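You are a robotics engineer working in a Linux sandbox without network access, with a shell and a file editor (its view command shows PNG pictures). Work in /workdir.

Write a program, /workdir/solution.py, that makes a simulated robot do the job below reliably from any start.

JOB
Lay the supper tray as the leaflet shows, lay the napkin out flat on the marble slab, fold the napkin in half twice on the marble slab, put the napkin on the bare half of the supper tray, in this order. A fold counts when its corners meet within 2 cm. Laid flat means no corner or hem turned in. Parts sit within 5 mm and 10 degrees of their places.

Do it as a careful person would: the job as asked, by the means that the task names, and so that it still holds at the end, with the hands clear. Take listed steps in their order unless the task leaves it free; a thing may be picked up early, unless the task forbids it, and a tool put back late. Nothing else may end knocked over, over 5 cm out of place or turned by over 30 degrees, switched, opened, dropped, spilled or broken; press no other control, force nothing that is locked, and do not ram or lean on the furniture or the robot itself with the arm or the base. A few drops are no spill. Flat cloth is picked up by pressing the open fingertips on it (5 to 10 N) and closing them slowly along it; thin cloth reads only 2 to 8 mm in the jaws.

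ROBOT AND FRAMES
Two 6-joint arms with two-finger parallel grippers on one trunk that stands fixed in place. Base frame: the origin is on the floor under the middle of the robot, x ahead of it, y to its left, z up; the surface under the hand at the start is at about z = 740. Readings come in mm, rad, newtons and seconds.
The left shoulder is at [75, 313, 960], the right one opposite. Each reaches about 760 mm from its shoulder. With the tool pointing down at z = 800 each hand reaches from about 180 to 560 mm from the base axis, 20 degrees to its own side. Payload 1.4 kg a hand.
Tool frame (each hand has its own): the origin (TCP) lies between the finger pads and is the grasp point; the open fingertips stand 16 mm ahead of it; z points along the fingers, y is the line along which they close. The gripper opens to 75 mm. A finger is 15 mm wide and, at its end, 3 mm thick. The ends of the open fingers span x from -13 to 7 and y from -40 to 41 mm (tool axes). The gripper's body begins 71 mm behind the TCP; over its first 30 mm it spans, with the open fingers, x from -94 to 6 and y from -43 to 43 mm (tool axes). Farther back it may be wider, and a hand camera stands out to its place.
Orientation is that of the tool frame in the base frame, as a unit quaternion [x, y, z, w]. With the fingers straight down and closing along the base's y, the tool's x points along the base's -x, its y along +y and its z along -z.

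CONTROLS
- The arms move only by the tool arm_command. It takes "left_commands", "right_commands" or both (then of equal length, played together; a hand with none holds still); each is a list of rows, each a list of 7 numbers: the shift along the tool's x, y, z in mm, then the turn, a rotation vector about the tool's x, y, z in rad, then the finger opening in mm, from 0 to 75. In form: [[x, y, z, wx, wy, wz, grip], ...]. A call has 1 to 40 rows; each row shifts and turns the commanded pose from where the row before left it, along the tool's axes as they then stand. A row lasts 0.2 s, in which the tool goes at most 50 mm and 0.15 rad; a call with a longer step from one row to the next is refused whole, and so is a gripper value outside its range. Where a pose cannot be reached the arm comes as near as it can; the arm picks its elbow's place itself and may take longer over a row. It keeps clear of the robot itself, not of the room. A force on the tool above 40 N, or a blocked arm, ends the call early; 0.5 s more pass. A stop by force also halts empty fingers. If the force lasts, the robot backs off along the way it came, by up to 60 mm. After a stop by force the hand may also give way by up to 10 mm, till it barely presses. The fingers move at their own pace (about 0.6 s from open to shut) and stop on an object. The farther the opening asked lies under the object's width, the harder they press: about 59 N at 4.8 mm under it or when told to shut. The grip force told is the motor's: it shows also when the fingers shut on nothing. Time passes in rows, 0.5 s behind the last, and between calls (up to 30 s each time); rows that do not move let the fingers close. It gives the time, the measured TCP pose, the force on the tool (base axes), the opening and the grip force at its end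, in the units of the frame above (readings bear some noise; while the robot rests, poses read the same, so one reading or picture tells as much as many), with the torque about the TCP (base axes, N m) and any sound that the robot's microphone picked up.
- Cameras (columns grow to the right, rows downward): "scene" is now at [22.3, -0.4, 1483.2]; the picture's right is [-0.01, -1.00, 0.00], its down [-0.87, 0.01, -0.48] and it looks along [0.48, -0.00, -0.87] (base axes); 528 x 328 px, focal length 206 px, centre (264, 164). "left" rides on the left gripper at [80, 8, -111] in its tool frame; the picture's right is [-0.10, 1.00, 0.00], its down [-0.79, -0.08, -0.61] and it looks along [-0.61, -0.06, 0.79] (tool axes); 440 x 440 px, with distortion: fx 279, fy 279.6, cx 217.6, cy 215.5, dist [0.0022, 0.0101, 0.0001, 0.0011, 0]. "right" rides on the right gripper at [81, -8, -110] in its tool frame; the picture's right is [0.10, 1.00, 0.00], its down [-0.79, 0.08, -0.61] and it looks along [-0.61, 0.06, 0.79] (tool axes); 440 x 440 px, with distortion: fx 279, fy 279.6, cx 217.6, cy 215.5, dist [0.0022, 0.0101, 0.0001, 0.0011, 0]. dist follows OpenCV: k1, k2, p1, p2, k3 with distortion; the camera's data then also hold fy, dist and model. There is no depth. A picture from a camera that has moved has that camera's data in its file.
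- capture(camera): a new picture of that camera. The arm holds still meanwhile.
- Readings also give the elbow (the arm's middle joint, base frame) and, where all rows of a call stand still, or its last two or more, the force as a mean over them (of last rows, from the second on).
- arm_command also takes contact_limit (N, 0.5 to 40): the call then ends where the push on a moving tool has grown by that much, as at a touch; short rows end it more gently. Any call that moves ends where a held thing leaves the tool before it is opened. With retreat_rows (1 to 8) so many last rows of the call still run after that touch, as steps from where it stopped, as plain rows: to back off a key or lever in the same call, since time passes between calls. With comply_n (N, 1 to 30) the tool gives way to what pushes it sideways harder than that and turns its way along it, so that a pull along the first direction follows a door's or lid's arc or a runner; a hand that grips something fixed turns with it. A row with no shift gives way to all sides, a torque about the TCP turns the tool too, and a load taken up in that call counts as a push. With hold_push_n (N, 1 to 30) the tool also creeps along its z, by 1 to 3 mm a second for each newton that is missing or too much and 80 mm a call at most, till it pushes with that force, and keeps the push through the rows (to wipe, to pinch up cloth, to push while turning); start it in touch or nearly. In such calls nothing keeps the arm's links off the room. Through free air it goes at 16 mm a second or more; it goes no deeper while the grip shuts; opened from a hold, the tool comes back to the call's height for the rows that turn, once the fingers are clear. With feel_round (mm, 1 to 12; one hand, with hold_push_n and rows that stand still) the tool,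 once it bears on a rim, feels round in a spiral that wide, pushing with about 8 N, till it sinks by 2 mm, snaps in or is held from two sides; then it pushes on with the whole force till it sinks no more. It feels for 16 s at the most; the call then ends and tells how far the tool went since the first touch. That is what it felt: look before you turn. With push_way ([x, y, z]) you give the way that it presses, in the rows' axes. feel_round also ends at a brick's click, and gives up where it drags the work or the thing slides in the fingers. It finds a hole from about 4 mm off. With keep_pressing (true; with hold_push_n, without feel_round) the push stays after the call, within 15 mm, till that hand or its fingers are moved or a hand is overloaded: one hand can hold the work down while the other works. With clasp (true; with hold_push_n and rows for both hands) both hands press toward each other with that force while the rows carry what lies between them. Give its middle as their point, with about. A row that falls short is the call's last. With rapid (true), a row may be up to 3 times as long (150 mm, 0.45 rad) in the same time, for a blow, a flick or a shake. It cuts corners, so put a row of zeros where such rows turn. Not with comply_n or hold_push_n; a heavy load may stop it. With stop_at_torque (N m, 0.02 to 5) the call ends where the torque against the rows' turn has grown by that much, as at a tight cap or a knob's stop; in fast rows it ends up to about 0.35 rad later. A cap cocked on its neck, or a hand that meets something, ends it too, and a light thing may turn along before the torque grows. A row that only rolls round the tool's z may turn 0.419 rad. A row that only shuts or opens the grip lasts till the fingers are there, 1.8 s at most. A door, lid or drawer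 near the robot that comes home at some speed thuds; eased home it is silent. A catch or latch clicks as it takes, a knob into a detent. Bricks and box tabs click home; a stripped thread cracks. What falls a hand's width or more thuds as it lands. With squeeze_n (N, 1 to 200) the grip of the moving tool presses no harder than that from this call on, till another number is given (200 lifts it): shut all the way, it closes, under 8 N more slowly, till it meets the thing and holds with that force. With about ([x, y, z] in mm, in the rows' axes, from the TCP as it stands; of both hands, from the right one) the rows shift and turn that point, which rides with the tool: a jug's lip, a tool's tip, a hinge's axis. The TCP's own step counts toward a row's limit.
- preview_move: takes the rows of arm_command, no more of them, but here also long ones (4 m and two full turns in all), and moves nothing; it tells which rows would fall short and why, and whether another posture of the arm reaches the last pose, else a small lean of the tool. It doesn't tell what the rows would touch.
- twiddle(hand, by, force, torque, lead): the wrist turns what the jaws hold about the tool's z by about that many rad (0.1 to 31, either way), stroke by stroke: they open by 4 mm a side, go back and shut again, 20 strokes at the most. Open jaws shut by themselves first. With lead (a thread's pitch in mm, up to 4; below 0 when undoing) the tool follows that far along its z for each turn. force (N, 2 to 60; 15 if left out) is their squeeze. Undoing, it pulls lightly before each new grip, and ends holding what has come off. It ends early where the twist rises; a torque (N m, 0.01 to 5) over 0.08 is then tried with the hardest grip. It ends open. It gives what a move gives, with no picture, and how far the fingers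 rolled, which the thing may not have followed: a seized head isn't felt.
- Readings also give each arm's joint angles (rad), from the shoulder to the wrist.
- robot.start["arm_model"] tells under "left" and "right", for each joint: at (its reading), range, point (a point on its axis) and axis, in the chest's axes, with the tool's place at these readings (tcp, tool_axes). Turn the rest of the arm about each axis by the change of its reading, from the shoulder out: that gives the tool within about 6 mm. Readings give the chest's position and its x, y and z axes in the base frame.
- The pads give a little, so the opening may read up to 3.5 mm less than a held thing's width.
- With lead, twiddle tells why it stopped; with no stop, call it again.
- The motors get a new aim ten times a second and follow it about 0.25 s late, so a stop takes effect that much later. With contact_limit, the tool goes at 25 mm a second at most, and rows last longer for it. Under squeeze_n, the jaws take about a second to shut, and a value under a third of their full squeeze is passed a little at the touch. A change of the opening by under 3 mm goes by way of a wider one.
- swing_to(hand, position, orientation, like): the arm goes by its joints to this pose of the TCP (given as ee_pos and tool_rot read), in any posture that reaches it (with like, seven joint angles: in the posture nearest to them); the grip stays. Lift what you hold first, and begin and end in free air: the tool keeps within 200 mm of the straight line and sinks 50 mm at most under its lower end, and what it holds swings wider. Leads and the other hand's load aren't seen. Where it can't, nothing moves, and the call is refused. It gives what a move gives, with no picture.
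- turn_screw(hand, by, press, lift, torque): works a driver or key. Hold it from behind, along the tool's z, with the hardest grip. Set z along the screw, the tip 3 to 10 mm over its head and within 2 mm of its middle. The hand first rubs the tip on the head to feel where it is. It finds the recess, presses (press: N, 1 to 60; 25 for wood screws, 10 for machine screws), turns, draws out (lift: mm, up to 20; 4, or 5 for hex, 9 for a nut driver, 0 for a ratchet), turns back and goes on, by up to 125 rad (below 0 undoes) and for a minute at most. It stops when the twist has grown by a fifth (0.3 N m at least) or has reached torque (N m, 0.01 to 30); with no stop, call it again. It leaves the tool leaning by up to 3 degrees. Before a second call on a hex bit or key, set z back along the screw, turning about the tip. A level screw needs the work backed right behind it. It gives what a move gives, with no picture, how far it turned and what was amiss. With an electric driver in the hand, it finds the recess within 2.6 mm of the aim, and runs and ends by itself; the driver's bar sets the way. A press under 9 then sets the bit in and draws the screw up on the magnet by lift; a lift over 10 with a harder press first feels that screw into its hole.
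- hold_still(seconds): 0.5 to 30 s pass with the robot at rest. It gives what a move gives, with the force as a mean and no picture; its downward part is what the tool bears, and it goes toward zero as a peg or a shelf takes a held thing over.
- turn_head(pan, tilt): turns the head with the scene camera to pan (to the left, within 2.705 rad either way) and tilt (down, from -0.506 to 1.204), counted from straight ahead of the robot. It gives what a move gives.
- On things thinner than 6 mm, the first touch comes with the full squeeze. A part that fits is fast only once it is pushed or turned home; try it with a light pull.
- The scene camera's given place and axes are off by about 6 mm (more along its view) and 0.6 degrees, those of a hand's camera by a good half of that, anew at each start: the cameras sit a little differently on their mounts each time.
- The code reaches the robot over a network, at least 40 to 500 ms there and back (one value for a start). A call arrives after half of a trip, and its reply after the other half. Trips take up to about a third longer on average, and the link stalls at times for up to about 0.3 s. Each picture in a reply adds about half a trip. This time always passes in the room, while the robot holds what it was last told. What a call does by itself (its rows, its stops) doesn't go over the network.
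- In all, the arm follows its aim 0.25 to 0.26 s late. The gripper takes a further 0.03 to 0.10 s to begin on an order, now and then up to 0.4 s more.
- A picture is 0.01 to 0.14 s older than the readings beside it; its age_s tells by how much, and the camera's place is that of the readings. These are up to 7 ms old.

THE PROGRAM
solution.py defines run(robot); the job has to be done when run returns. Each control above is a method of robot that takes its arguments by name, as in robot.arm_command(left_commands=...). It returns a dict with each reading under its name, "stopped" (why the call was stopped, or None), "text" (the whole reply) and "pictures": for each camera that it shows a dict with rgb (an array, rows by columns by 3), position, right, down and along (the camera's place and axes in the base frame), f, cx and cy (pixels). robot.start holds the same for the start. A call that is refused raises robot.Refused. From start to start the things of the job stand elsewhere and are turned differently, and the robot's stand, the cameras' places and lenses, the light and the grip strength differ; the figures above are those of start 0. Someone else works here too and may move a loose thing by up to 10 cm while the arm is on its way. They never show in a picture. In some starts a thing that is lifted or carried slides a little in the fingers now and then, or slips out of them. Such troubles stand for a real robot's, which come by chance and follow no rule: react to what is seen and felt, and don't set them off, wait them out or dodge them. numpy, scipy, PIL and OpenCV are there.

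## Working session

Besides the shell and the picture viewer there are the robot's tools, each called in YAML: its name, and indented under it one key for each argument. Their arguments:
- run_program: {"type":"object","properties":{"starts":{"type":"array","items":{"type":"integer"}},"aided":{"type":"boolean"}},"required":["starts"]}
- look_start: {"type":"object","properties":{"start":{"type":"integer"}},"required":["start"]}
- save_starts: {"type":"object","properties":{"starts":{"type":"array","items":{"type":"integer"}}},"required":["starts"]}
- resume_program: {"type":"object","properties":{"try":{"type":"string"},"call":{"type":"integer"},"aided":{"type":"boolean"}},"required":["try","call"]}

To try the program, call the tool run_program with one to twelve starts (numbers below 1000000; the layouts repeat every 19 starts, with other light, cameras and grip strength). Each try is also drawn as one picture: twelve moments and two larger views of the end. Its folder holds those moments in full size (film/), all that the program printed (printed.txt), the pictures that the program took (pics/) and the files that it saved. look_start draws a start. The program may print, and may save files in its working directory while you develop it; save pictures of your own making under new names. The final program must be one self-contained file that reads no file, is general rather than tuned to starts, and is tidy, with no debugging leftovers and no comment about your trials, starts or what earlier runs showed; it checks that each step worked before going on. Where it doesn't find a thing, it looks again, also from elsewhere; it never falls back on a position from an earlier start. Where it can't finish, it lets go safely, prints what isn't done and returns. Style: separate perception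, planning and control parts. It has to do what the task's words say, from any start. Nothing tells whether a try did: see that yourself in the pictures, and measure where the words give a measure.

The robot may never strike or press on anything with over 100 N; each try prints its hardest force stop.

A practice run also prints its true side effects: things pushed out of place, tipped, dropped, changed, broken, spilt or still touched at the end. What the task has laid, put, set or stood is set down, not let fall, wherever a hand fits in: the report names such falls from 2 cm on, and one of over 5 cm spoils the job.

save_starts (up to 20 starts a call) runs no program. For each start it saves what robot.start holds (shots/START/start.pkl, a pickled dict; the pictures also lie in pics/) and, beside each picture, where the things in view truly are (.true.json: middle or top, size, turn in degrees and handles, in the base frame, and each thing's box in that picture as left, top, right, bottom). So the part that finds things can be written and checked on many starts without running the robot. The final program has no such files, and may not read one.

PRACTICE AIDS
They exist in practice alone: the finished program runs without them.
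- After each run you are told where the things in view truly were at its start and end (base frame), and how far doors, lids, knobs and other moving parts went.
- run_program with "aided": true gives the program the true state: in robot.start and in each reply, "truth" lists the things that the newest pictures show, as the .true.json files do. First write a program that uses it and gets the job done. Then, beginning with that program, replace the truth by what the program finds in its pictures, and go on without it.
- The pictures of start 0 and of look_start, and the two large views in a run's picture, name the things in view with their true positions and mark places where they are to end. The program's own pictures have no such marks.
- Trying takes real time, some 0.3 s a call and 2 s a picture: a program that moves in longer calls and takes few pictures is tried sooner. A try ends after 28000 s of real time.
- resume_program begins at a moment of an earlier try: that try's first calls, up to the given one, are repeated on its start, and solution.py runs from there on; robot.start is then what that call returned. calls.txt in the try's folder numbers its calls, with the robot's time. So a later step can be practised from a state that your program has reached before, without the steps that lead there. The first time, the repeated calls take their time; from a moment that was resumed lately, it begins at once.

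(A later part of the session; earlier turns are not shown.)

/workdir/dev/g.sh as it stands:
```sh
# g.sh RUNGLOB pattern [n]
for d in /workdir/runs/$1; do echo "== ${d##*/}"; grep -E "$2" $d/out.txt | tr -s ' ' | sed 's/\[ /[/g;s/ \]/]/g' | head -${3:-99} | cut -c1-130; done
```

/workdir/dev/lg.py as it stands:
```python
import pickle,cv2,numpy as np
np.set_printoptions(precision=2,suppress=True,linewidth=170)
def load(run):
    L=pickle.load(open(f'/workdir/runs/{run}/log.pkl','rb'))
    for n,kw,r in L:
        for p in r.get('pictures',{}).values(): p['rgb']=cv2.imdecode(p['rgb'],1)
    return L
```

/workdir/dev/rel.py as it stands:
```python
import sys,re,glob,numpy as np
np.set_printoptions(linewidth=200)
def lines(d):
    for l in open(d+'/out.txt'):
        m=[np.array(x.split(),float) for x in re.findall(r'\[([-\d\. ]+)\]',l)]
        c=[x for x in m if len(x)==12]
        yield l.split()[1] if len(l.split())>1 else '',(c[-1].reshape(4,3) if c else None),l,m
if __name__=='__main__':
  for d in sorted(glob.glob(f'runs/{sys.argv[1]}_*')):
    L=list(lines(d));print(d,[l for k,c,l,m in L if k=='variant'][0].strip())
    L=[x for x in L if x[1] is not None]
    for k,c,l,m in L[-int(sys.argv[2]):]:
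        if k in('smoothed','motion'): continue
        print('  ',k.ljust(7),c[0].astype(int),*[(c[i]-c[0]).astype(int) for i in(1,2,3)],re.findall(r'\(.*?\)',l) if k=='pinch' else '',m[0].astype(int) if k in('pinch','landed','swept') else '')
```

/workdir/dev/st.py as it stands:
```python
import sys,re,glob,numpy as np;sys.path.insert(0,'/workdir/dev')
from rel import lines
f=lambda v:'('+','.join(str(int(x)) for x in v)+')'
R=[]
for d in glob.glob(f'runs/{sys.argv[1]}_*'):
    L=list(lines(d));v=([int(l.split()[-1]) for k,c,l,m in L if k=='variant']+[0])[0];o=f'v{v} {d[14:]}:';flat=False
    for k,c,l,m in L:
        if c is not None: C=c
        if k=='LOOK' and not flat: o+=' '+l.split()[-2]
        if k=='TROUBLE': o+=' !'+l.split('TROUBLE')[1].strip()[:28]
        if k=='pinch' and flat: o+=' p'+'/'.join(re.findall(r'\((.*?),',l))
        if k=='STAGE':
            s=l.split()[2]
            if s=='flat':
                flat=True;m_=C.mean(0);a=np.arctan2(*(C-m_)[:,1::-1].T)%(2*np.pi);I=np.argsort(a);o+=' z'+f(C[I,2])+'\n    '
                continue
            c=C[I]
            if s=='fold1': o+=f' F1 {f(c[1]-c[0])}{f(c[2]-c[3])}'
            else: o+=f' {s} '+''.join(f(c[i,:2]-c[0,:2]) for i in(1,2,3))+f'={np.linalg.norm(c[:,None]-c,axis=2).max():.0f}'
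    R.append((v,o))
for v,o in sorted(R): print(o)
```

```bash
cd /workdir; python3 dev/st.py 043; python3 dev/f1.py 043 1; sh dev/g.sh '043_*' 'OVER|AGAIN|NOT F|Error|STAGE (ir|tray)'
```

```text
v0 155: 0.32 0.41 0.78 0.86 0.96 z(1,1,12,1)
     p1.8/1.8 F1 (-4,1,8)(9,-2,6) p2.5 fold2 (-2,-4)(-16,-23)(-19,-26)=45 ironed (0,-3)(-5,25)(6,9)=29 p2.0 tray (0,-3)(-11,17)(4,5)=28
v1 178: 0.32 0.45 0.81 !the fingers closed on nothin 0.85 0.97 0.97 z(1,13,1,20)
     p1.8/1.9 F1 (-2,18,1)(24,11,0) p2.2 fold2 (-1,16)(5,7)(-17,-1)=26 ironed (-1,16)(8,6)(-9,1)=19 p1.9 tray (-9,8)(6,3)(-9,-7)=21
v2 160: 0.32 0.44 0.86 !the fingers closed on nothin 0.85 0.95 z(6,18,1,7)
     p8.4/1.9 F1 (-239,-131,13)(20,31,-5) p1.6 !both layers came up [None, N p1.9/1.9 p1.9/1.9 p2.2/1.6 z(5,15,15,6)
     p1.6/2.2 F1 (1,4,1)(18,16,-3) p2.5 fold2 (0,4)(0,-11)(-20,-9)=32 ironed (-1,4)(1,-9)(-14,6)=21 p2.5 tray (0,4)(2,-8)(-7,4)=15
v3 174: 0.32 0.41 0.93 0.96 0.96 z(1,13,20,12)
     p1.8/1.7 F1 (-1,19,0)(41,18,-11) p2.2 fold2 (-2,19)(9,0)(-25,4)=34 ironed (-2,19)(10,1)(-19,9)=30 p2.5 tray (-7,16)(7,-3)(-24,-1)=31
v4 173: 0.32 0.42 !a hand was stopped ['stopped 0.48 !the fingers closed on nothin 0.52 0.87 0.96 0.96 z(7,16,5,18)
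     p1.6/1.9 F1 (-11,21,-3)(27,18,-7) p1.9 fold2 (-12,20)(-1,-13)(-22,-3)=37 ironed (-12,21)(0,-12)(-16,-4)=37 p2.4 tray (-15,17)(1,-20)(-14,-13)=41
v5 159: 0.32 0.5 0.93 0.96 0.97 z(5,13,18,1)
     p1.8/1.8 F1 (6,0,0)(10,3,7) p3.5 fold2 (7,-1)(4,2)(1,-7)=19 ironed (7,-1)(5,7)(4,-2)=13 p2.9 tray (5,-1)(5,3)(6,-6)=15
v6 198: 0.32 0.46 0.84 !a hand was stopped ['stopped 0.85 0.95 0.95 z(9,15,7,10)
     p1.6/1.6 F1 (-2,3,1)(-2,-8,2) p2.2 fold2 (-2,-5)(-24,-34)(-19,-29)=54 ironed (-1,-5)(-16,32)(-2,10)=40 p2.3 tray (-2,-5)(-19,32)(-3,6)=41
v7 197: 0.32 0.42 0.84 0.93 0.93 z(9,15,8,12)
     p1.7/2.0 F1 (7,-3,0)(12,-5,7) p2.7 fold2 (7,-3)(16,1)(-3,-3)=20 ironed (7,-3)(18,4)(8,3)=19 p2.7 tray (6,-2)(18,2)(10,-1)=19
v8 154: 0.32 0.41 0.87 0.96 0.96 z(3,16,1,6)
     p1.7/2.0 F1 (6,6,2)(17,29,-6) p1.4 !no two corners are within re !no two corners are within re !no two corners are within re !no two corners are within re p1.7 p2.2/2.2 p2.2/2.5 p2.2/2.5 p2.2 p2.2/2.2 p2.2/2.5 p2.2/1.7 p1.7 p2.5/1.7
v9 192: 0.32 0.4 0.94 0.96 0.97 z(1,12,1,17)
     !the fingers closed on nothin !the fingers closed on nothin !the fingers closed on nothin !the fingers closed on nothin p1.8 !both layers came up [None, N p1.6/2.0 z(1,6,19,1)
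     !a hand was stopped ['stopped p1.8/2.0 F1 (5,-5,6)(6,3,0) p8.0 fold2 (5,-5)(-11,3)(1,-196)=200 ironed (3,-5)(-11,3)(7,-197)=201 p2.2 tray (2,-4)(-14,-8)(104,-154)=188
v10 193: 0.32 0.39 0.87 0.88 0.87 !the fingers closed on nothin 0.87 0.85 0.95 z(1,1,3,11)
     p1.9/1.4 F1 (-1,-11,8)(-7,-7,-1) p1.9 !no two corners are within re !no two corners are within re !no two corners are within re !no two corners are within re !no two corners are within re !no two corners are within re !no two corners are within re !no two corners are within re !no two corners are within re !no two corners are within re !no two corners are within re !no two corners are within re !no two corners are within re !no two corners are within re
v11 179: 0.32 0.39 0.93 0.94 0.95 z(12,16,1,17)
     p8.6/1.9 F1 (-250,-111,3)(1,20,5) p1.9 p1.6/1.6 p2.4/8.6 p1.9/1.9 p2.2 p1.9/2.4 p1.9/2.2 p1.9/2.4 p1.9/1.9 !the fingers closed on nothin !the napkin can't be reached  !the napkin can't be reached  !the fingers closed on nothin
v0 155L 1.8,91,0 p(1,1,1) w(4,15) w(2,1) w(3,15) tip(-22,0,14) l(-21,-3,14) o(-12,-6,7) r(-12,-6,7)b(1,0) s(-4,1,8)
v1 178L 1.8,93,0 p(1,8,17) w(-1,15) w(-1,17) w(-3,21) w(-1,0) tip(-33,7,27) l(-32,14,45) o(-3,18,1) r(-3,18,1)b(0,0) s(-4,18,1)
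v2 160L 1.6,-93,4 p(2,12,14) w(1,2) w(0,-2) w(-5,-2) tip(-18,-6,10) l(-16,7,23) o(2,5,3) r(2,5,3)b(1,-1) s(1,4,1)
v2 160L 8.4,89,-14 p(5,5,16) w(-16,16) w(3,17) w(1,16) tip(-14,26,15) l(-231,-146,12) o(-232,-146,12) r(-231,-146,13)b(0,0) s(-227,-150,13)
v3 174L 1.8,94,0 p(0,12,18) w(-2,20) w(-6,22) w(-6,23) w(-5,4) tip(-29,9,16) l(-29,20,33) o(-5,3,17) r(-15,4,31)b(0,-1) s(-3,19,0)
v4 173L 1.6,97,0 p(2,6,16) w(-1,22) w(-4,23) w(-6,24) w(-6,27) tip(-38,20,10) l(-35,22,25) o(-13,21,-4) r(-13,21,-4)b(1,1) s(-13,19,-3)
v5 159L 1.8,93,0 p(1,7,18) w(2,16) w(1,0) w(0,3) tip(-22,-6,12) l(-21,-1,28) o(7,-2,0) r(7,-2,0)b(0,0) s(6,0,0)
v6 198L 1.6,-87,0 p(1,9,19) w(-2,4) w(0,3) w(0,2) w(0,3) tip(-26,-8,9) l(-27,1,26) o(-1,2,1) r(-1,2,1)b(0,2) s(-2,3,1)
v7 197L 1.7,82,0 p(2,4,21) w(4,0) w(0,1) w(-2,-2) tip(-27,-6,14) l(-25,-3,33) o(6,-2,-1) r(6,-2,-1)b(0,1) s(7,-2,0)
v8 154L 1.7,95,0 p(4,1,16) w(1,3) w(-1,2) w(-1,3) w(-2,4) tip(-28,12,13) l(-24,9,27) o(6,9,13) r(6,9,12)b(-1,-1) s(6,6,2)
v9 192L 1.8,88,0 p(8,-17,18) w(-25,-5) w(-26,-8) w(-27,-7) w(-28,-7) tip(-32,-3,17) l(-24,-20,34) o(3,-6,9) r(3,-6,9)b(2,0) s(5,-5,6)
v10 193L 1.9,86,0 p(1,5,0) w(0,1) w(-2,1) w(0,4) w(-3,0) tip(-29,-16,16) l(-28,-10,16) o(-9,-16,11) r(-9,-16,11)b(-1,1) s(1,-11,8)
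v11 179L 8.6,91,-19 p(5,0,9) w(-21,15) w(1,19) w(-1,16) tip(-18,26,5) l(-236,-137,3) o(-235,-137,3) r(-235,-137,3)b(-1,0) s(-237,-137,3)
v0 155R 1.8,91,35 p(7,-26,3) w(-1,14) w(1,-7) w(-2,13) tip(-38,24,19) l(-31,-4,21) o(2,0,16) r(2,0,16)b(0,-1) s(9,-1,6)
v1 178R 1.9,93,39 p(-3,-25,-1) w(-4,13) w(-4,15) w(-3,19) w(-2,-4) tip(-28,32,3) l(-26,3,3) o(18,12,4) r(18,12,4)b(3,-2) s(23,13,0)
v2 160R 1.9,88,0 p(5,-32,5) w(5,22) w(3,21) w(6,21) tip(-24,44,10) l(-19,12,13) o(5,17,4) r(8,18,2)b(0,0) s(17,33,-5)
v2 160R 2.2,85,4 p(2,-8,13) w(-3,-6) w(-2,-6) w(-2,-3) tip(-38,35,12) l(-35,28,24) o(-7,27,31) r(8,20,1)b(0,-2) s(17,17,-3)
v3 174R 1.7,94,40 p(2,2,19) w(-4,16) w(-1,19) w(3,17) w(19,0) tip(-27,38,10) l(-27,40,28) o(-20,27,25) r(-35,29,19)b(1,0) s(39,22,-11)
v4 173R 1.9,97,5 p(9,-22,5) w(0,19) w(1,19) w(2,19) w(2,19) tip(-22,48,3) l(-13,25,6) o(16,29,8) r(16,30,7)b(4,-1) s(25,21,-7)
v5 159R 1.8,92,40 p(0,-29,18) w(-5,10) w(-1,-9) w(2,-11) tip(-33,21,16) l(-29,-4,37) o(0,-2,16) r(0,-2,16)b(0,0) s(10,3,7)
v6 198R 1.6,91,14 p(3,-26,11) w(-3,-2) w(1,-1) w(2,1) w(3,1) tip(-26,12,7) l(-24,-14,16) o(-2,-10,2) r(-2,-10,2)b(2,-1) s(-1,-8,2)
v7 197R 2.0,84,30 p(4,-30,1) w(-3,-6) w(-2,-5) w(-15,-5) tip(-26,18,8) l(-23,-12,7) o(-6,-4,15) r(-6,-4,15)b(3,-1) s(13,-2,7)
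v8 154R 2.0,95,45 p(9,-31,7) w(-1,10) w(0,-6) w(2,-5) w(3,-6) tip(-34,37,12) l(-19,19,10) o(7,16,8) r(17,19,-6)b(-1,-1) s(19,28,-6)
v9 192R 2.0,86,29 p(10,-28,3) w(-3,-8) w(-1,-7) w(0,-3) w(0,-4) tip(-41,32,21) l(-27,3,22) o(-12,0,3) r(-12,0,3)b(-1,-1) s(6,4,0)
v10 193R 1.4,86,29 p(-3,-27,10) w(-4,-7) w(-2,-6) w(-1,-4) w(-16,-14) tip(-25,18,10) l(-21,-12,19) o(-5,-10,-2) r(-5,-10,-2)b(-1,-2) s(-6,-8,-1)
v11 179R 1.9,89,0 p(3,-30,5) w(2,21) w(0,19) w(0,20) tip(-28,44,3) l(-23,15,7) o(-21,16,-2) r(-21,16,-2)b(0,0) s(-1,20,5)
== 043_start154
169 OVER [12.8 -13.6 5.8 6.5] True
234 AGAIN [-73.2 32. 0.]
260 AGAIN [-71.2 31.5 0.]
285 AGAIN [-70.8 36.5 0.]
328 AGAIN [-69.5 34.5 0.]
355 AGAIN [-68.2 38.8 0.]
== 043_start155
168 OVER [-7.4 -8.1 -2. 4.8] True
203 STAGE ironed True
219 STAGE tray [1.5 18.5 -8.] [135.6 145.8 140. 125.9]
== 043_start159
165 OVER [4.7 -4.9 -6.8 10.5] True
195 STAGE ironed True
214 STAGE tray [11.5 -6. -8.] [134.2 133.6 142.2 121.4]
== 043_start160
174 AGAIN [-29. -54.8 0.]
178 OVER [2.2 -4. -5.5 -18.1] False
324 OVER [-0.1 -3.7 13.8 3.1] True
354 STAGE ironed True
372 STAGE tray [2.8 -13.2 -8.] [132.7 130.8 150.3 133.5]
== 043_start173
206 OVER [5.2 -12.8 -6.1 -13.5] True
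237 STAGE ironed True
251 STAGE tray [1. 6.8 -8.] [145.8 161.4 146.2 145.3]
== 043_start174
176 OVER [-8.8 -5.8 25.7 -1.1] True
203 STAGE ironed True
217 STAGE tray [-14.5 14.5 -8.] [123.3 150.9 125.7 143.2]
== 043_start178
192 OVER [-0.9 -15.3 8.2 -5.8] True
223 STAGE ironed True
242 STAGE tray [-7. 25.2 -8.] [133.7 161.3 144.3 121.1]
== 043_start179
169 OVER [10.6 -10.7 -6.3 -12.4] False
348 AGAIN [-52.5 -27.2 0.]
== 043_start192
122 AGAIN [-26.5 23.5 0.]
342 OVER [12.9 -10.7 -14.3 1.6] True
363 AGAIN [-2.2 -20.8 0.]
380 STAGE ironed False
380 NOT FOLDED
396 STAGE tray [0.2 18.7 -8.] [149.2 209.7 120.3 147.]
== 043_start193
233 OVER [12.7 -6. -10.8 -0.1] True
== 043_start197
159 OVER [10.4 -8.2 0.9 7.1] True
190 STAGE ironed True
207 STAGE tray [14.5 -2. -8.] [134.5 129.1 135.7 122.6]
== 043_start198
44 AGAIN [-77.5 -19.2 0.]
200 OVER [12. -3.5 -9.9 8.7] True
231 STAGE ironed True
248 STAGE tray [5. -10.5 -8.] [139. 160.4 159.9 127.1]
```

```bash
cd /workdir; ls -d runs/024*; sh dev/g.sh '024_*' 'variant|hang|Hang' 3; grep -n "hang" dev/x_*.py | head; ls runs/024_*/ | head -20; cat dev/wp.py
```

```text
runs/024_start10
runs/024_start13
runs/024_start14
runs/024_start17
runs/024_start2
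runs/024_start21
runs/024_start22
runs/024_start27
runs/024_start29
runs/024_start3
runs/024_start7
runs/024_start8
== 024_start10
37 variant 6
== 024_start13
37 variant 7
== 024_start14
37 variant 9
== 024_start17
37 variant 5
== 024_start2
37 variant 2
== 024_start21
37 variant 11
== 024_start22
37 variant 8
== 024_start27
37 variant 4
== 024_start29
37 variant 1
== 024_start3
37 variant 0
== 024_start7
37 variant 3
== 024_start8
37 variant 10
dev/x_lib2.py:35:    carry([L],[[(q,y)] for q in (t0+[0,0,70],t0+[-20,-30,160],g+[0,120,150])],15);plog('hang');L.look();x.robot.capture(camera='scene')
dev/x_lib2.py:45:    moves(x.both,[UP*100,UP*155+30*w,UP*150+60*w]);plog('hang');moves(x.both,[UP*128+60*w,UP*100+5*w,UP*9-85*w]);sweep(x.both,-w);plog('fold1')
runs/024_start10/:
calls.txt
film
film.png
log.pkl
out.txt
pics
printed.txt
solution.py

runs/024_start13/:
calls.txt
film
film.png
log.pkl
out.txt
pics
printed.txt
solution.py

# wp.py cols size fold k RUN.. : k-th watch picture(s) of that fold
import sys;sys.path.insert(0,'/workdir/dev')
from lg import *
from rel import lines
def watches(run):
    W={1:[],2:[]};f=0
    for k,c,l,m in lines('/workdir/runs/'+run):
        if k=='STAGE': f={'flat':1,'fold1':2}.get(l.split()[2],0)
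        if k=='watch' and f: W[f].append(int(l.split()[0]))
    return W
if __name__=='__main__':
  cols,size,fold=map(int,sys.argv[1:4]);ks=[int(k) for k in sys.argv[4].split(',')];out=[]
  for run in sys.argv[5:]:
    c=[l for l in load(run) if not l[0].startswith('note')]
    for k in ks:
      e=watches(run)[fold][k]
      for i in range(e-2+fold,e+1):
        p=cv2.resize(list(c[i][2]['pictures'].values())[0]['rgb'],(size,size),interpolation=cv2.INTER_AREA);cv2.putText(p,run[9:]+':'+str(i),(3,14),0,.5,(0,255,0));out.append(p)
  while len(out)%cols: out.append(out[0]*0)
  cv2.imwrite('/workdir/tmp/a.png',np.vstack([np.hstack(out[i:i+cols]) for i in range(0,len(out),cols)])[...,::-1])
```

```bash
cd /workdir; sed -n 38,48p dev/x_lib2.py | cut -c1-330; for s in $(grep -l " hang " runs/024_*/out.txt); do echo $s; grep -B1 -A2 " hang " $s | tr -s ' ' | cut -c1-170; done; cd dev; python3 wp.py 4 400 1 0 043_start173 043_start174 043_start178 043_start198
```

```text
def sweep(arms,w):
    w=np.array(w,float);drive({a:[a.aim] for a in arms},12,lead=False);z=tips(arms[0])[2]-740
    moves(arms,[14*w+(z+2)*UP,28*w+(z+8)*UP,28*w+50*UP,15*w+85*UP],8)
def fold1b(x):
    C=cors();o=np.argsort(C[:,1]);l,r=C[o[2:]].mean(0),C[o[:2]].mean(0);e=unit(l-r);w=np.cross(e,UP)
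    hem(x.both,[l-12*e,r+12*e],[w,w],25,50,20,0);plog('held')
    moves(x.both,[UP*100,UP*155+30*w,UP*150+60*w]);plog('hang');moves(x.both,[UP*128+60*w,UP*100+5*w,UP*9-85*w]);sweep(x.both,-w);plog('fold1')
def fix(x):
    for a in range(4):
        C=cors();sh=[norm(C[a]-C[b]) for b in(a-1,(a+1)%4)];P('sides',a,sh)
```

View /workdir/tmp/a.png

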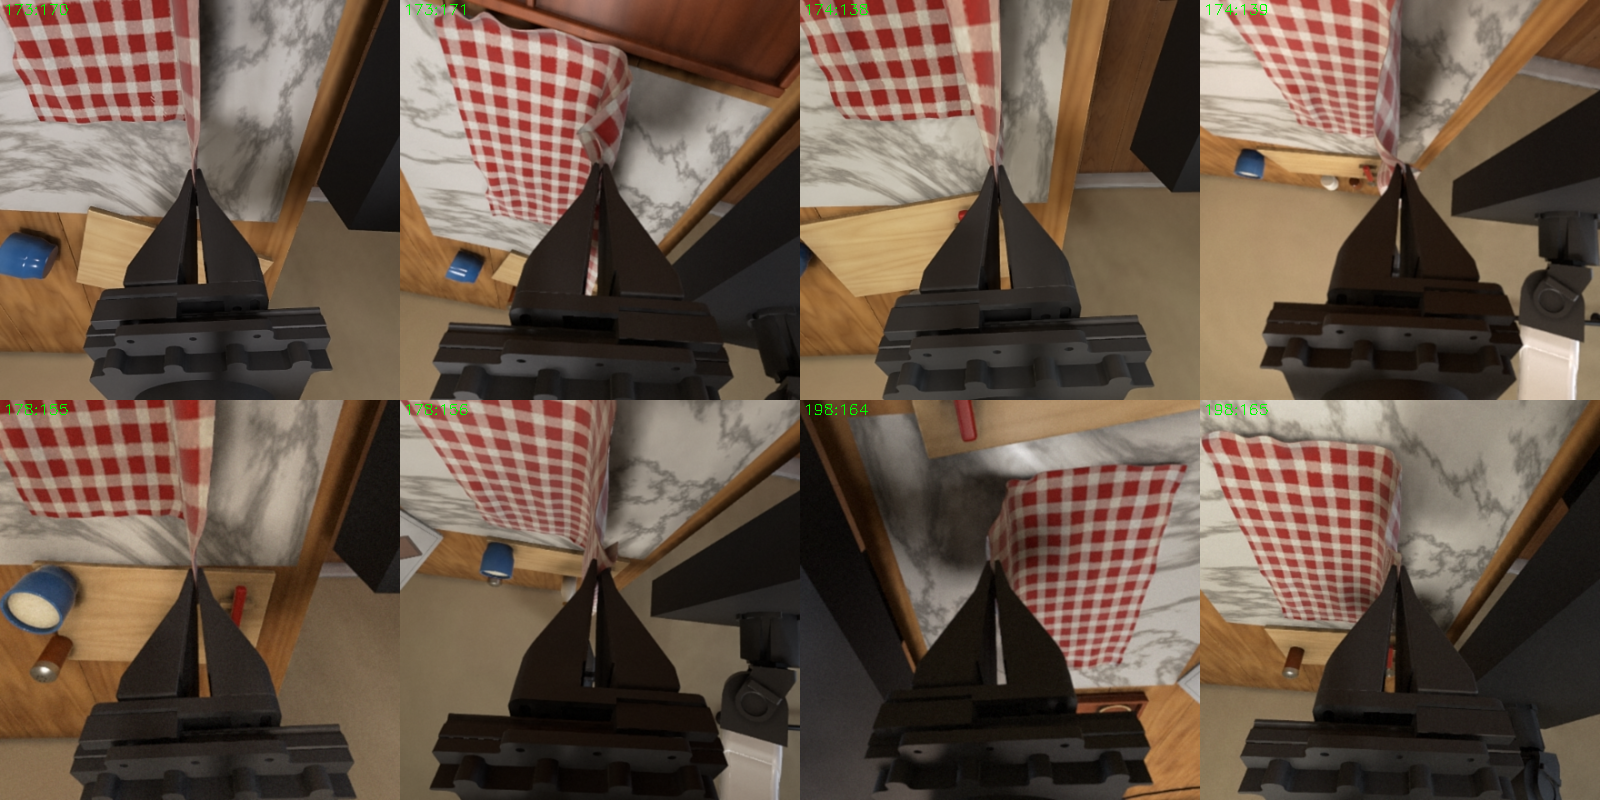

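```bash
cd /workdir; for s in runs/024_*/out.txt; do echo "$s $(grep variant $s) $(awk '{print $2}' $s | tr '\n' ' ' | cut -c1-200)"; done; grep -n "def run" -A22 runs/024_start10/solution.py | head -60 | cut -c1-220
```

```text
runs/024_start10/out.txt 37 variant 6 cal variant LOOK pinch LOOK pinch landed LOOK pinch TROUBLE landed LOOK pinch landed LOOK pinch landed (most "solution.py", _run(w)  "solution.py",   "solution.py", Trouble("the the  
runs/024_start13/out.txt 37 variant 7 cal variant LOOK pinch LOOK pinch landed LOOK pinch landed LOOK pinch landed LOOK pinch TROUBLE landed (most "solution.py", _run(w)  "solution.py",   "solution.py", Trouble("the the  
runs/024_start14/out.txt 37 variant 9 cal variant LOOK pinch LOOK pinch landed LOOK pinch landed LOOK pinch landed LOOK pinch landed (most "solution.py", _run(w)  "solution.py",   "solution.py", Trouble("the the  
runs/024_start17/out.txt 37 variant 5 cal variant LOOK pinch LOOK pinch landed LOOK pinch landed LOOK pinch landed LOOK pinch landed LOOK pinch landed LOOK 
runs/024_start2/out.txt 37 variant 2 cal variant LOOK pinch LOOK pinch landed LOOK pinch landed LOOK pinch TROUBLE landed LOOK pinch TROUBLE landed (most "solution.py", _run(w)  "solution.py",   "solution.py", Trouble("the the  
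runs/024_start21/out.txt 37 variant 11 cal variant LOOK pinch LOOK pinch landed LOOK pinch landed LOOK pinch TROUBLE landed LOOK pinch TROUBLE landed (most "solution.py", _run(w)  "solution.py",   "solution.py", Trouble("the the  
runs/024_start22/out.txt 37 variant 8 cal variant LOOK pinch LOOK pinch landed LOOK pinch landed LOOK pinch landed LOOK pinch landed LOOK 
runs/024_start27/out.txt 37 variant 4 cal variant LOOK pinch LOOK TROUBLE landed LOOK pinch landed LOOK pinch TROUBLE landed LOOK pinch landed quiet (most "solution.py", _run(w)  "solution.py",   "solution.py", Trouble("the the  
runs/024_start29/out.txt 37 variant 1 cal variant LOOK pinch LOOK pinch landed LOOK pinch landed LOOK pinch landed LOOK pinch landed LOOK 
runs/024_start3/out.txt 37 variant 0 cal variant LOOK pinch LOOK pinch landed LOOK pinch landed LOOK pinch landed LOOK pinch landed LOOK pinch landed LOOK 
runs/024_start7/out.txt 37 variant 3 cal variant LOOK pinch LOOK pinch landed LOOK pinch landed LOOK pinch landed LOOK TROUBLE (most "solution.py", _run(w)  "solution.py",   "solution.py", Trouble("the the  
runs/024_start8/out.txt 37 variant 10 cal variant LOOK pinch LOOK pinch landed LOOK pinch TROUBLE landed LOOK pinch landed LOOK pinch landed quiet (most "solution.py", _run(w)  "solution.py",   "solution.py", Trouble("the the  
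1208:def run(robot):
1209-    n=ticket();H=begin(robot);T=Tb();tray=np.array(truth()['supper tray']['centre']);T.slab=at_height(tray+[15,330,0],740);T.bare=tray+[-64,0,0];P('variant',n)
1210-    H.solids=dict(tray=Box(tray,[170,115,12]),things=Box(tray+[125,0,30],[35,105,48]),leaflet=Box(T.slab+[310,0,130],[5,330,150],about([0,1,0],.47)))
1211-    T.tray=H.solids['tray'];W=NapkinWork(H,T)
1212-    try:
1213-        W.lay_flat()
1214-        if n%2 and tray[1]<-75: W.fold_hanging()
1215-        else: W.fold(H.both,[(3,0,12),(0,3,12)],10,.5)
1216-        W.look()
1217-        W.fold([H.left],[(1,0,(13,13,30)[n%3])],13,1);W.look()
1218-        W.move_to_tray()
1219-        W.middle=at_height(T.bare,748);W.table.slab=W.middle;W.look()
1220-    finally: quiet(H)
1221-
1222-
1223-# ---- development wrapper
1224-import pickle as _pk, time as _tm, traceback as _tb
1225-class _Logged:
1226-    def __init__(s, robot):
1227-        s._r = robot; s.log = []; s.Refused = robot.Refused
1228-        s.start = robot.start; s._add('start', {}, robot.start); s.truth = robot.start.get('truth')
1229-    def _add(s, name, kw, r):
1230-        d = dict(r); d.pop('text', None) if not r.get('stopped') and 'out of reach' not in r.get('text','') else None
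--
1243:def run(robot):
1244-    np.set_printoptions(precision=1, suppress=True, linewidth=170)
1245-    w = _Logged(robot); t = _tm.time(); globals()['DEV'] = w
1246-    try: _run(w)
1247-    except Exception as e: print('CRASH', repr(e)[:100]); print(_tb.format_exc(), file=open('out.txt', 'a'))
1248-    finally:
1249-        _pk.dump(w.log, open('log.pkl', 'wb')); print('real time', round(_tm.time() - t), 'cpu', round(_tm.process_time()))
```

```bash
cd /workdir; grep -n "def fold_hanging" -A22 runs/024_start10/solution.py | cut -c1-200; for s in 17 29; do tail -11 runs/024_start$s/out.txt | tr -s ' ' | cut -c1-150 | head -5; done
```

```text
1131:    def fold_hanging(self):
1132-        hands, arms, frame, middle = self.hands, self.hands.both, self.napkin.frame(), self.middle
1133-        self.take(arms, self.plan_hems(arms, [(3, 2, norm(frame[3] - frame[2]) / 2), (0, 1, norm(frame[1] - frame[0]) / 2)]))
1134-        half, held = norm(arms[0].tips() - arms[1].tips()) / 2 + TAUT, [arm.axes() for arm in arms]
1135-        path = [(0, 25), (0, 100), (40, 160), (85, 150), (83, 122), (35, 95), (-50, 12)]
1136-        hands.carry(arms, [[(middle + [x, y, z], axes) for y, axes in zip((half, -half), held)] for x, z in path], 12)
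1137-        hands.let_go(arms, way(np.pi))
1138-
1139-    def move_to_tray(self):
1140-        hands, arms, frame = self.hands, [self.hands.left], self.napkin.frame()
1141-        take = 0, 1, norm(frame[1] - frame[0]) / 2
1142-        self.take(arms, self.plan_hems(arms, [take], [(self.table.bare, np.pi / 2)], 1.5), force=10)
1143-        start, ahead = at_height(arms[0].tips(), TABLE_Z), way(-np.pi / 2)
1144-        held = about(UP, np.pi / 2 - heading(self.napkin.hem_point(*take)[1])) @ arms[0].axes()
1145-        goal = at_height(self.table.bare + (NAPKIN_SIDE / 4 - STUB + 8) * ahead, TABLE_Z)
1146-        hands.solids.pop("tray")
1147-        path = [start + 20 * ahead + 40 * UP, goal - 210 * ahead + 50 * UP, goal - 40 * ahead + 50 * UP, goal + 20 * UP]
1148-        hands.carry(arms, [[(point, held)] for point in path], 12)
1149-        hands.let_go(arms, 0.6 * ahead)
1150-
1151-SURVEY={'right':[(45,300,985,0,0,75),(30,400,930,60,0,75),(60,380,985,-20,15,0),(75,380,960,-70,0,75),(55,330,930,20,-8,0),(15,280,985,40,0,75),(0,260,985,0,0,75)],
1152- 'left':[(70,250,985,0,0,0),(60,400,985,-10,12,0),(45,400,950,-75,0,75),(30,250,985,0,0,0),(15,380,985,0,15,0),(-5,400,930,70,0,75),(-25,250,985,0,0,0),(-45,400,950,50,0,75),(-25,340,890,0,-15,75
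1153-def P(*a):
91 landed [270 271 11 -4 82 269 20 13 7 60] [526 286 11 274 283 14 251 3 16 535 21 16] 0.89 774.0
100 LOOK 0.97 [293 281 279 286] [4 8 7 3 2 3 2 2] [525 285 11 253 281 17 248 -13 1 534 20 16] 0.96 757.0
109 pinch [(1.9, 3, 0), (1.9, 5, 0)] [389 264 394 26] [523 285 11 271 286 19 265 -9 3 523 20 16] 0.86 772.0
110 landed [343 269 10 -3 3 340 23 6 7 5] [475 281 9 370 258 0 442 0 2 467 13 17] 0.49 774.0
119 LOOK 0.52 [159 286 158 266] [ 6 11 10 8 4 3 6 3] [440 282 9 348 249 2 414 -4 3 444 13 15] 0.52 774.0
72 landed [263 316 13 -11 90 270 71 10 9 90] [516 361 1 541 80 1 272 61 21 262 316 6] 0.85 766.0
83 LOOK 0.91 [283 278 275 277] [ 8 2 10 9 2 5 11 3] [508 367 1 539 87 1 258 65 13 253 323 1] 0.91 759.0
92 pinch [(2.2, 24, 0), (2.0, 5, 3)] [381 322 392 101] [492 376 1 530 91 1 263 64 11 260 324 1] 0.84 768.0
94 landed [339 310 9 -4 24 343 75 14 0 5] [455 354 1 481 67 1 427 50 1 390 314 13] 0.49 772.0
105 LOOK 0.52 [164 296 155 255] [ 9 4 20 3 12 7 11 9] [456 341 1 455 55 1 400 40 1 388 308 14] 0.52 762.0
```

```bash
cd /workdir; python3 dev/f1.py 043 2; python3 dev/f1.py 042 2; cd dev; python3 wp.py 6 300 2 0,2 043_start155 043_start198 043_start159 043_start197 043_start178 043_start192
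```

```text
v0 155L 2.5,-6,0 p(44,-18,-3) w(1,-5) w(1,-5) w(0,-2) tip(-65,-35,17) l(-15,-49,15)(-4,-35,17) o(-15,-31,30) r(-15,-29,31)(-12,-25,22)b(0,0) s(-11,1,20)(-11,19,18) s(4,10,15)(-9,24,5)
v1 178L 2.2,-5,0 p(37,-8,16) w(1,-5) w(2,-1) w(3,2) tip(-62,-26,16) l(-27,-16,25)(0,8,2) o(-17,-4,11) r(-17,-4,11)(4,8,0)b(0,0) s(-9,0,6)(7,7,0)
v2 160L 2.5,-7,0 p(52,-22,7) w(-2,-4) w(0,-4) w(-2,-5) tip(-68,-30,17) l(-14,-31,33)(3,-15,22) o(-19,-11,23) r(-19,-11,23)(1,-11,12)b(0,0) s(-15,4,8)(2,-9,9)
v3 174L 2.2,-2,0 p(38,-12,6) w(4,-6) w(2,-4) w(-8,-3) tip(-64,-23,16) l(-24,-13,33)(11,-7,21) o(-25,2,11) r(-25,2,11)(9,1,11)b(0,0) s(-20,7,6)(10,2,7)
v4 173L 1.9,18,-15 p(35,-5,4) w(-1,-4) w(-2,0) w(-1,2) tip(-69,-22,15) l(-40,-31,31)(3,-17,20) o(-21,-7,7) r(-21,-7,7)(1,-13,9)b(0,0) s(-15,-7,4)(2,-12,8)
v5 159L 3.5,0,0 p(54,-15,4) w(-1,-4) w(-1,-3) w(0,2) tip(-57,-27,23) l(-5,-33,43)(0,-29,52) o(1,-7,18) r(1,-7,18)(4,2,17)b(0,0) s(4,-2,12)(5,7,8)
v6 198L 2.2,-6,0 p(44,-16,4) w(1,23) w(-1,0) w(-4,-1) tip(-62,-39,17) l(-15,-55,22)(-6,-39,26) o(-16,-40,40) r(-13,-32,40)(-17,-38,34)b(0,0) s(-4,9,0)(-22,28,4)
v7 197L 2.7,-8,0 p(44,-11,9) w(-2,-4) w(-1,-1) w(0,-3) tip(-55,-30,14) l(-11,-36,34)(6,-36,41) o(-2,-4,16) r(-2,-4,16)(15,5,11)b(1,0) s(7,5,13)(17,8,5)
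v9 192L 8.0,-7,0 p(58,-34,1) w(1,-3) w(0,0) w(2,1) tip(-71,-27,17) l(35,-193,0)(-9,-24,44) o(35,-193,0) r(35,-193,0)(-11,1,16)b(0,0) s(36,-193,0)(-13,2,15) s(41,-193,1)(-11,1,12)
v0 125L 1.8,-25,0 p(45,-31,4) w(1,-2) w(3,-5) w(0,-4) tip(-26,-40,15) l(11,-28,14)(-134,-141,1) o(18,-39,24) r(18,-39,24)(-135,-144,-2)b(0,0) s(16,-11,-17)(-125,-136,-20)
v1 118L 3.1,-2,0 p(42,-19,14) w(1,-1) w(2,2) w(0,6) tip(-73,-27,17) l(-20,-40,41)(1,-30,40) o(-22,6,15) r(-22,6,15)(-1,9,9)b(0,0) s(-15,12,12)(-2,11,6)
v2 114L 2.3,-2,0 p(57,-7,-7) w(2,-5) w(2,-5) w(2,-5) tip(-56,-41,17) l(-11,-64,38)(0,-10,42) o(-13,-72,36) r(-13,-72,36)(-2,9,2)b(-1,0) s(-30,-75,26)(9,-14,23)
v3 132L 2.5,7,0 p(58,-26,5) w(-2,21) w(-1,0) w(-1,3) tip(-72,-28,12) l(-8,-42,29)(-11,-41,24) o(-8,-2,15) r(-8,-2,15)(-11,-1,17)b(0,0) s(-6,2,7)(-7,4,8)
v4 130L 1.9,2,0 p(30,-21,-4) w(-1,-2) w(-2,1) w(-4,3) tip(-77,-40,17) l(-52,-43,42)(-19,-25,37) o(-35,-7,16) r(-34,-6,12)(-29,7,1)b(0,0) s(-23,-1,4)(-22,7,0)
v5 129L 2.3,-5,0 p(48,3,18) w(-1,-1) w(1,-1) w(-1,-3) tip(-59,-50,20) l(-22,-31,46)(-36,-6,52) o(-13,-12,14) r(-14,-10,11)(-13,9,0)b(0,0) s(-7,-9,5)(-9,11,0)
v6 126L 3.5,-5,0 p(68,-20,11) w(0,-4) w(0,-1) w(0,4) tip(-72,-25,18) l(-6,-38,50)(-2,-25,45) o(-1,2,5) r(-1,2,5)(-4,6,0)b(0,0) s(1,3,1)(-3,6,0)
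v7 119L 2.3,-6,0 p(53,19,23) w(-1,-2) w(-2,2) w(10,4) tip(-63,-39,17) l(-16,-1,26)(-3,-1,34) o(-12,2,6) r(-9,2,5)(2,4,14)b(0,0) s(-3,2,4)(6,5,7)
v8 115L 2.0,1,0 p(57,-17,-4) w(0,-3) w(-1,0) w(3,3) tip(-71,-32,12) l(-17,-39,45)(-7,0,22) o(1,-3,0) r(3,-3,-1)(-4,8,0)b(0,1) s(8,-2,0)(-4,8,0)
v9 120L 2.6,-4,0 p(36,-17,5) w(1,-5) w(0,-1) w(-1,4) tip(-68,-26,19) l(-29,-32,34)(6,-9,0) o(-28,-7,20) r(-28,-7,20)(8,-9,0)b(0,0) s(-18,5,12)(14,-10,0)
v10 123L 2.2,-1,0 p(47,-15,-3) w(1,-4) w(2,-3) w(3,-3) tip(-54,-38,9) l(-41,-73,32)(11,-46,28) o(-47,-83,18) r(-47,-83,18)(15,0,10)b(0,2) s(-55,-88,13)(14,1,-2)
```

View /workdir/tmp/a.png

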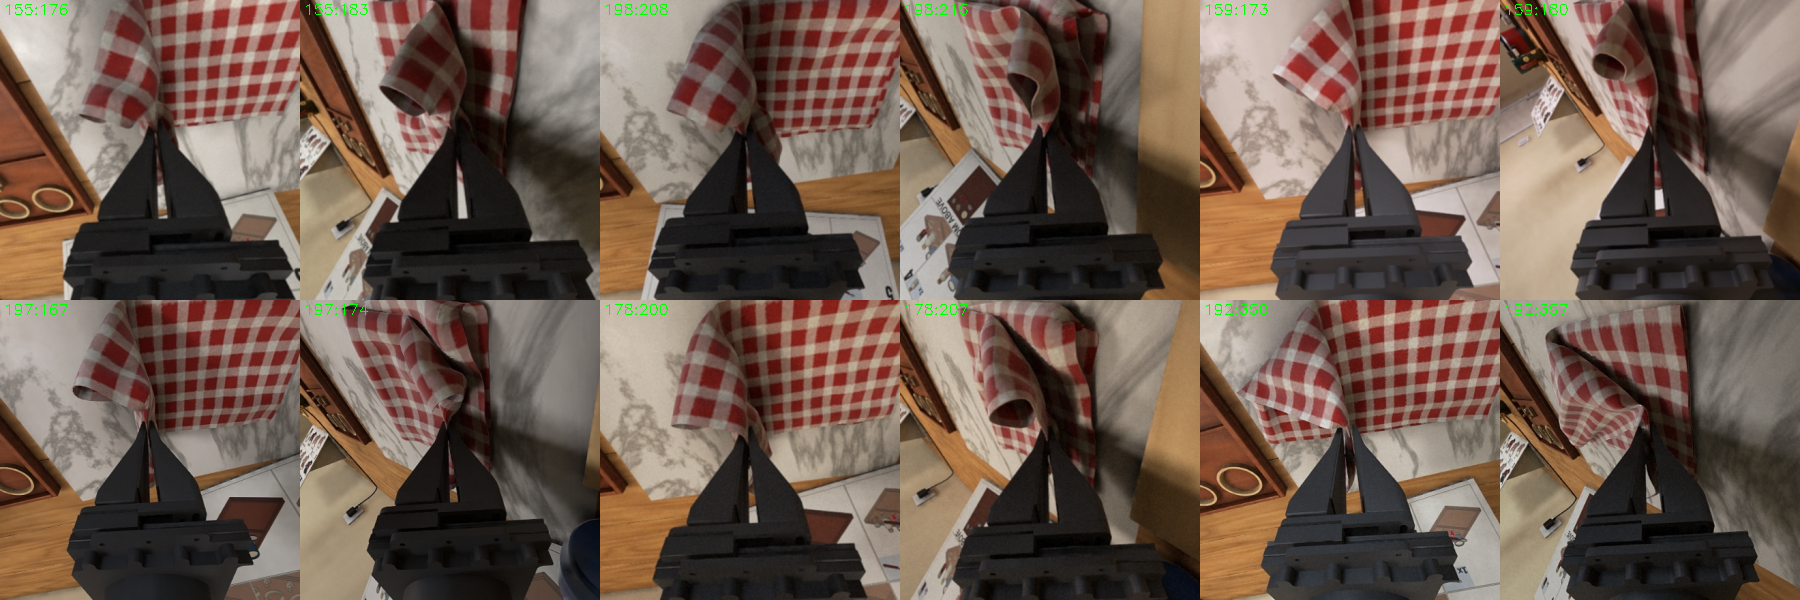

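```bash
cd /workdir/dev; cat sv.py | head -30; for s in fold1 fold2 ironed; do python3 sv.py 043 $s 115 $([ $s = fold1 ] && echo 170 || echo 115) 1.4 1 155 198 159 | tail -1; cp ../tmp/a.png ../tmp/$s.png; done; python3 -c "
import cv2,numpy as np
cv2.imwrite('../tmp/a.png',np.hstack([cv2.imread(f'../tmp/{s}.png') for s in('fold1','fold2','ironed')]))"
```

```text
# sv.py NNN stage[:k] half_x half_y zoom cols [starts] : overviews at a stage with true corners
from cache import *
n,st=sys.argv[1:3];hx,hy=map(int,sys.argv[3:5]);z=float(sys.argv[5]);ims=[]
for r in runs(n):
    if sys.argv[7:] and r[9:] not in sys.argv[7:]: continue
    if not os.path.exists(f'/workdir/runs/{r}/log.pkl'): continue
    A=overviews(r);fl=[o for o in A if o['stage']=='flat']
    if not fl: continue
    C=fl[0]['C'];I=np.argsort(S.heading(C-C.mean(0))%(2*np.pi));N=napkin(fl[0]);W=np.array([N.weave.place(c) for c in N.weave.corners])
    off=((W[2]-C[I[0]])+(W[0]-C[I[2]]))/2;off[2]=0
    for s in st.split(','):
        O=[o for o in A if o['stage']==s.split(':')[0]]
        if not O: continue
        o=O[int((s+':0').split(':')[1])];im=cv2.imdecode(o['rgb'],1);im=cv2.resize(top(im[260-hx:260+hx,260-hy:260+hy]),None,fx=z,fy=z,interpolation=cv2.INTER_CUBIC)
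        for nm,c,col in zip('ABCD',o['C'][I],[(0,0,255),(0,160,0),(0,0,0),(255,0,255)]):
            c=c+off;e=o['eye'][0];c=e+(c-e)*(o['m'][2]+3-e[2])/(c[2]-e[2]);p=tuple(np.int32((np.array([hx,hy])-(c-o['m'])[:2])[::-1]*z).tolist());cv2.circle(im,p,2,col,-1);cv2.putText(im,nm,(p[0]+2,p[1]-2),0,.35,col)
        cv2.putText(im,r[9:],(3,im.shape[0]-4),0,.5,(0,0,255));ims.append(im)
save(ims,int(sys.argv[6]))
```

View /workdir/tmp/a.png

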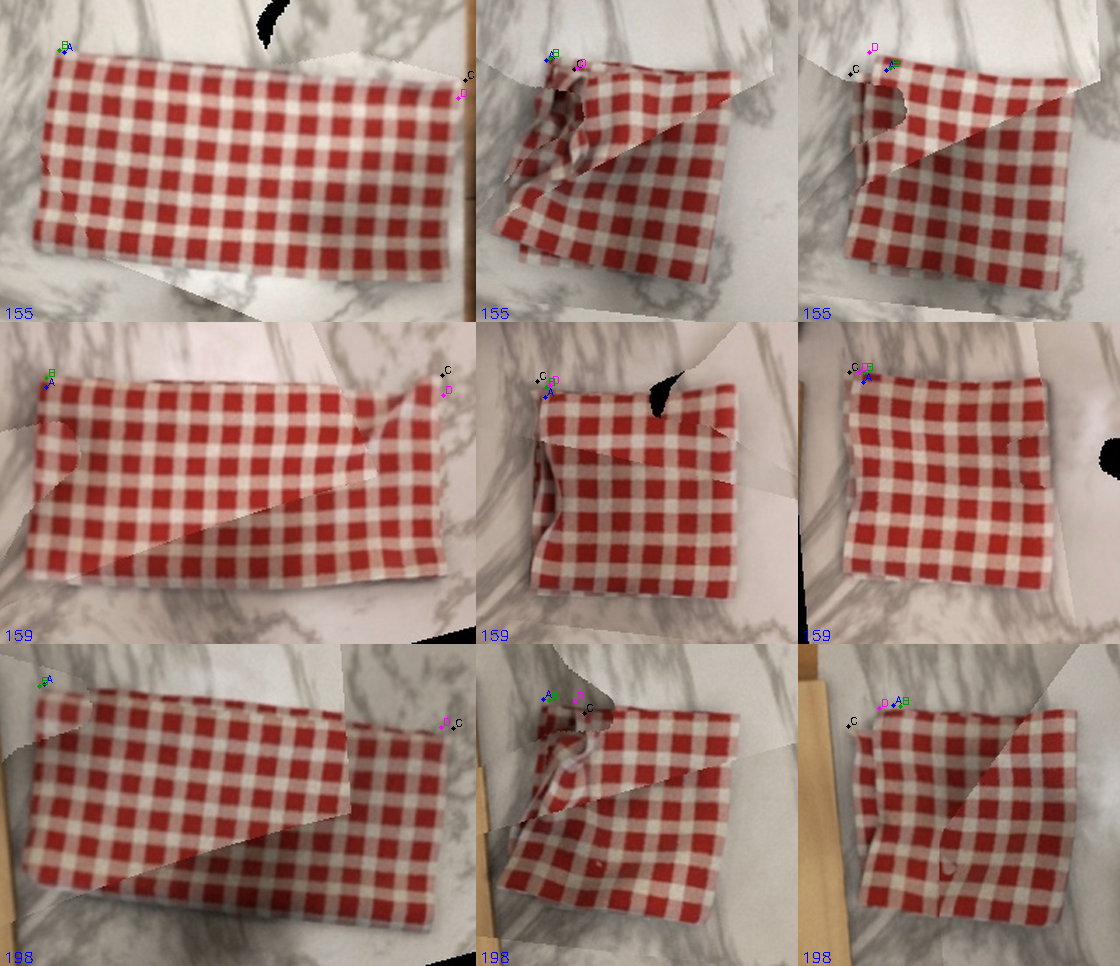

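```bash
cd /workdir; for s in 155 198 159; do echo == $s; awk '/STAGE fold1/{p=1} p{print} /STAGE ironed/{p=0}' runs/043_start$s/out.txt | tr -s ' ' | sed 's/\[ /[/g' | cut -c1-120 | grep -v -E "STAGE|opened"; done; grep -h SLID runs/043_*/out.txt | tr -s ' ' | cut -d' ' -f3- | tr '\n' ' '
```

```text
== 155
174 pinch [(2.5, -6, 0)] [367 171 13] [450 407 1 408 146 10 413 144 20 446 402 9] 0.43 781.0
176 watch [1 -5] [375 252 86] [450 407 1 420 233 79 428 229 90 446 402 9] 0.32 858.0
178 watch [1 -5] [375 354 48] [450 407 1 423 338 51 434 347 62 446 402 9] 0.26 829.0
183 watch [0 -2] [380 383 18] [450 407 1 427 361 16 440 373 18 447 402 10] 0.24 806.0
183 SLID [4.5]
183 landed [380 383 18] -0.7 [450 407 1 427 361 16 440 373 18 447 402 10] 0.24 806.0
185 risen [450 407 1 431 381 32 434 384 23 448 403 8] 0.25 772.0
189 LOOK 0.25 [148 131 148 159] 33 [450 407 1 431 381 32 434 384 23 448 403 8] 0.25 772.0
194 smoothed [450 408 1 439 411 21 442 429 19 449 404 6] 0.26 761.0
199 smoothed [453 414 1 459 423 16 448 439 6 453 411 4] 0.27 757.0
203 LOOK 0.27 [144 158 152 148] 42 [453 414 1 459 423 16 448 439 6 453 411 4] 0.27 757.0
== 198
206 pinch [(2.2, -6, 0)] [378 38 10] [472 273 4 470 269 5 434 15 12 418 13 14] 0.45 780.0
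208 watch [1 23] [384 118 86] [472 273 4 470 268 5 439 98 96 424 91 79] 0.32 859.0
210 watch [-1 0] [404 239 50] [472 273 4 470 269 5 464 230 58 444 212 62] 0.24 824.0
215 watch [-4 -1] [404 249 18] [473 274 1 472 269 2 459 237 27 447 223 23] 0.24 797.0
215 SLID [-0.6]
215 landed [404 249 18] -0.72 [473 274 1 472 269 2 459 237 27 447 223 23] 0.24 797.0
217 risen [473 274 2 471 269 4 449 240 36 454 245 42] 0.25 782.0
221 LOOK 0.24 [150 132 143 154] 35 [473 274 2 471 269 4 449 240 36 454 245 42] 0.25 782.0
227 smoothed [474 277 1 473 272 2 458 309 5 472 287 1] 0.26 770.0
231 LOOK 0.26 [153 162 142 143] 41 [474 277 1 473 272 2 458 309 5 472 287 1] 0.26 770.0
== 159
171 pinch [(3.5, 0, 0)] [385 167 10] [447 417 1 453 416 1 444 145 25 438 150 14] 0.47 768.0
173 watch [-1 -4] [389 246 83] [447 417 1 453 416 1 451 229 96 443 233 85] 0.35 838.0
175 watch [-1 -3] [386 360 49] [447 417 1 453 416 1 448 356 65 441 354 58] 0.27 814.0
180 watch [0 2] [389 392 24] [447 417 1 453 417 1 446 388 53 441 384 44] 0.26 793.0
180 SLID [2.8]
180 landed [389 392 24] -0.82 [447 417 1 453 417 1 446 388 53 441 384 44] 0.26 793.0
182 risen [447 417 1 454 416 2 451 419 18 448 410 19] 0.27 762.0
186 LOOK 0.24 [147 141 140 142] 40 [447 417 1 454 416 2 451 419 18 448 410 19] 0.27 762.0
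191 smoothed [459 434 1 466 433 1 464 441 9 463 432 13] 0.26 762.0
195 LOOK 0.25 [146 142 142 144] 42 [459 434 1 466 433 1 464 441 9 463 432 13] 0.26 762.0
[0.3 5.1] [0.8 2.4] [ 2.5 -5.9] [4.5] [3.3 2.9] [2.8] [-4.6 3.2] [-5. 3.2] [-0.7] [12.8 -0.8] [ 9.8 -5.2] [1.2] [15.2 0. ] [ 8.1 15.5] [3.2] [8.4 0.8] [10.9 -0.7] [0.4] [-2.7 0.2] [7.6 0.9] [ 8.3 -1. ] [-0.9] [14.9 -4.9] [ 9.1 -18.3] [ 5. -14.2] [1.2] [11.3 1.3] [9.6 0.7] [-0.6] 
```

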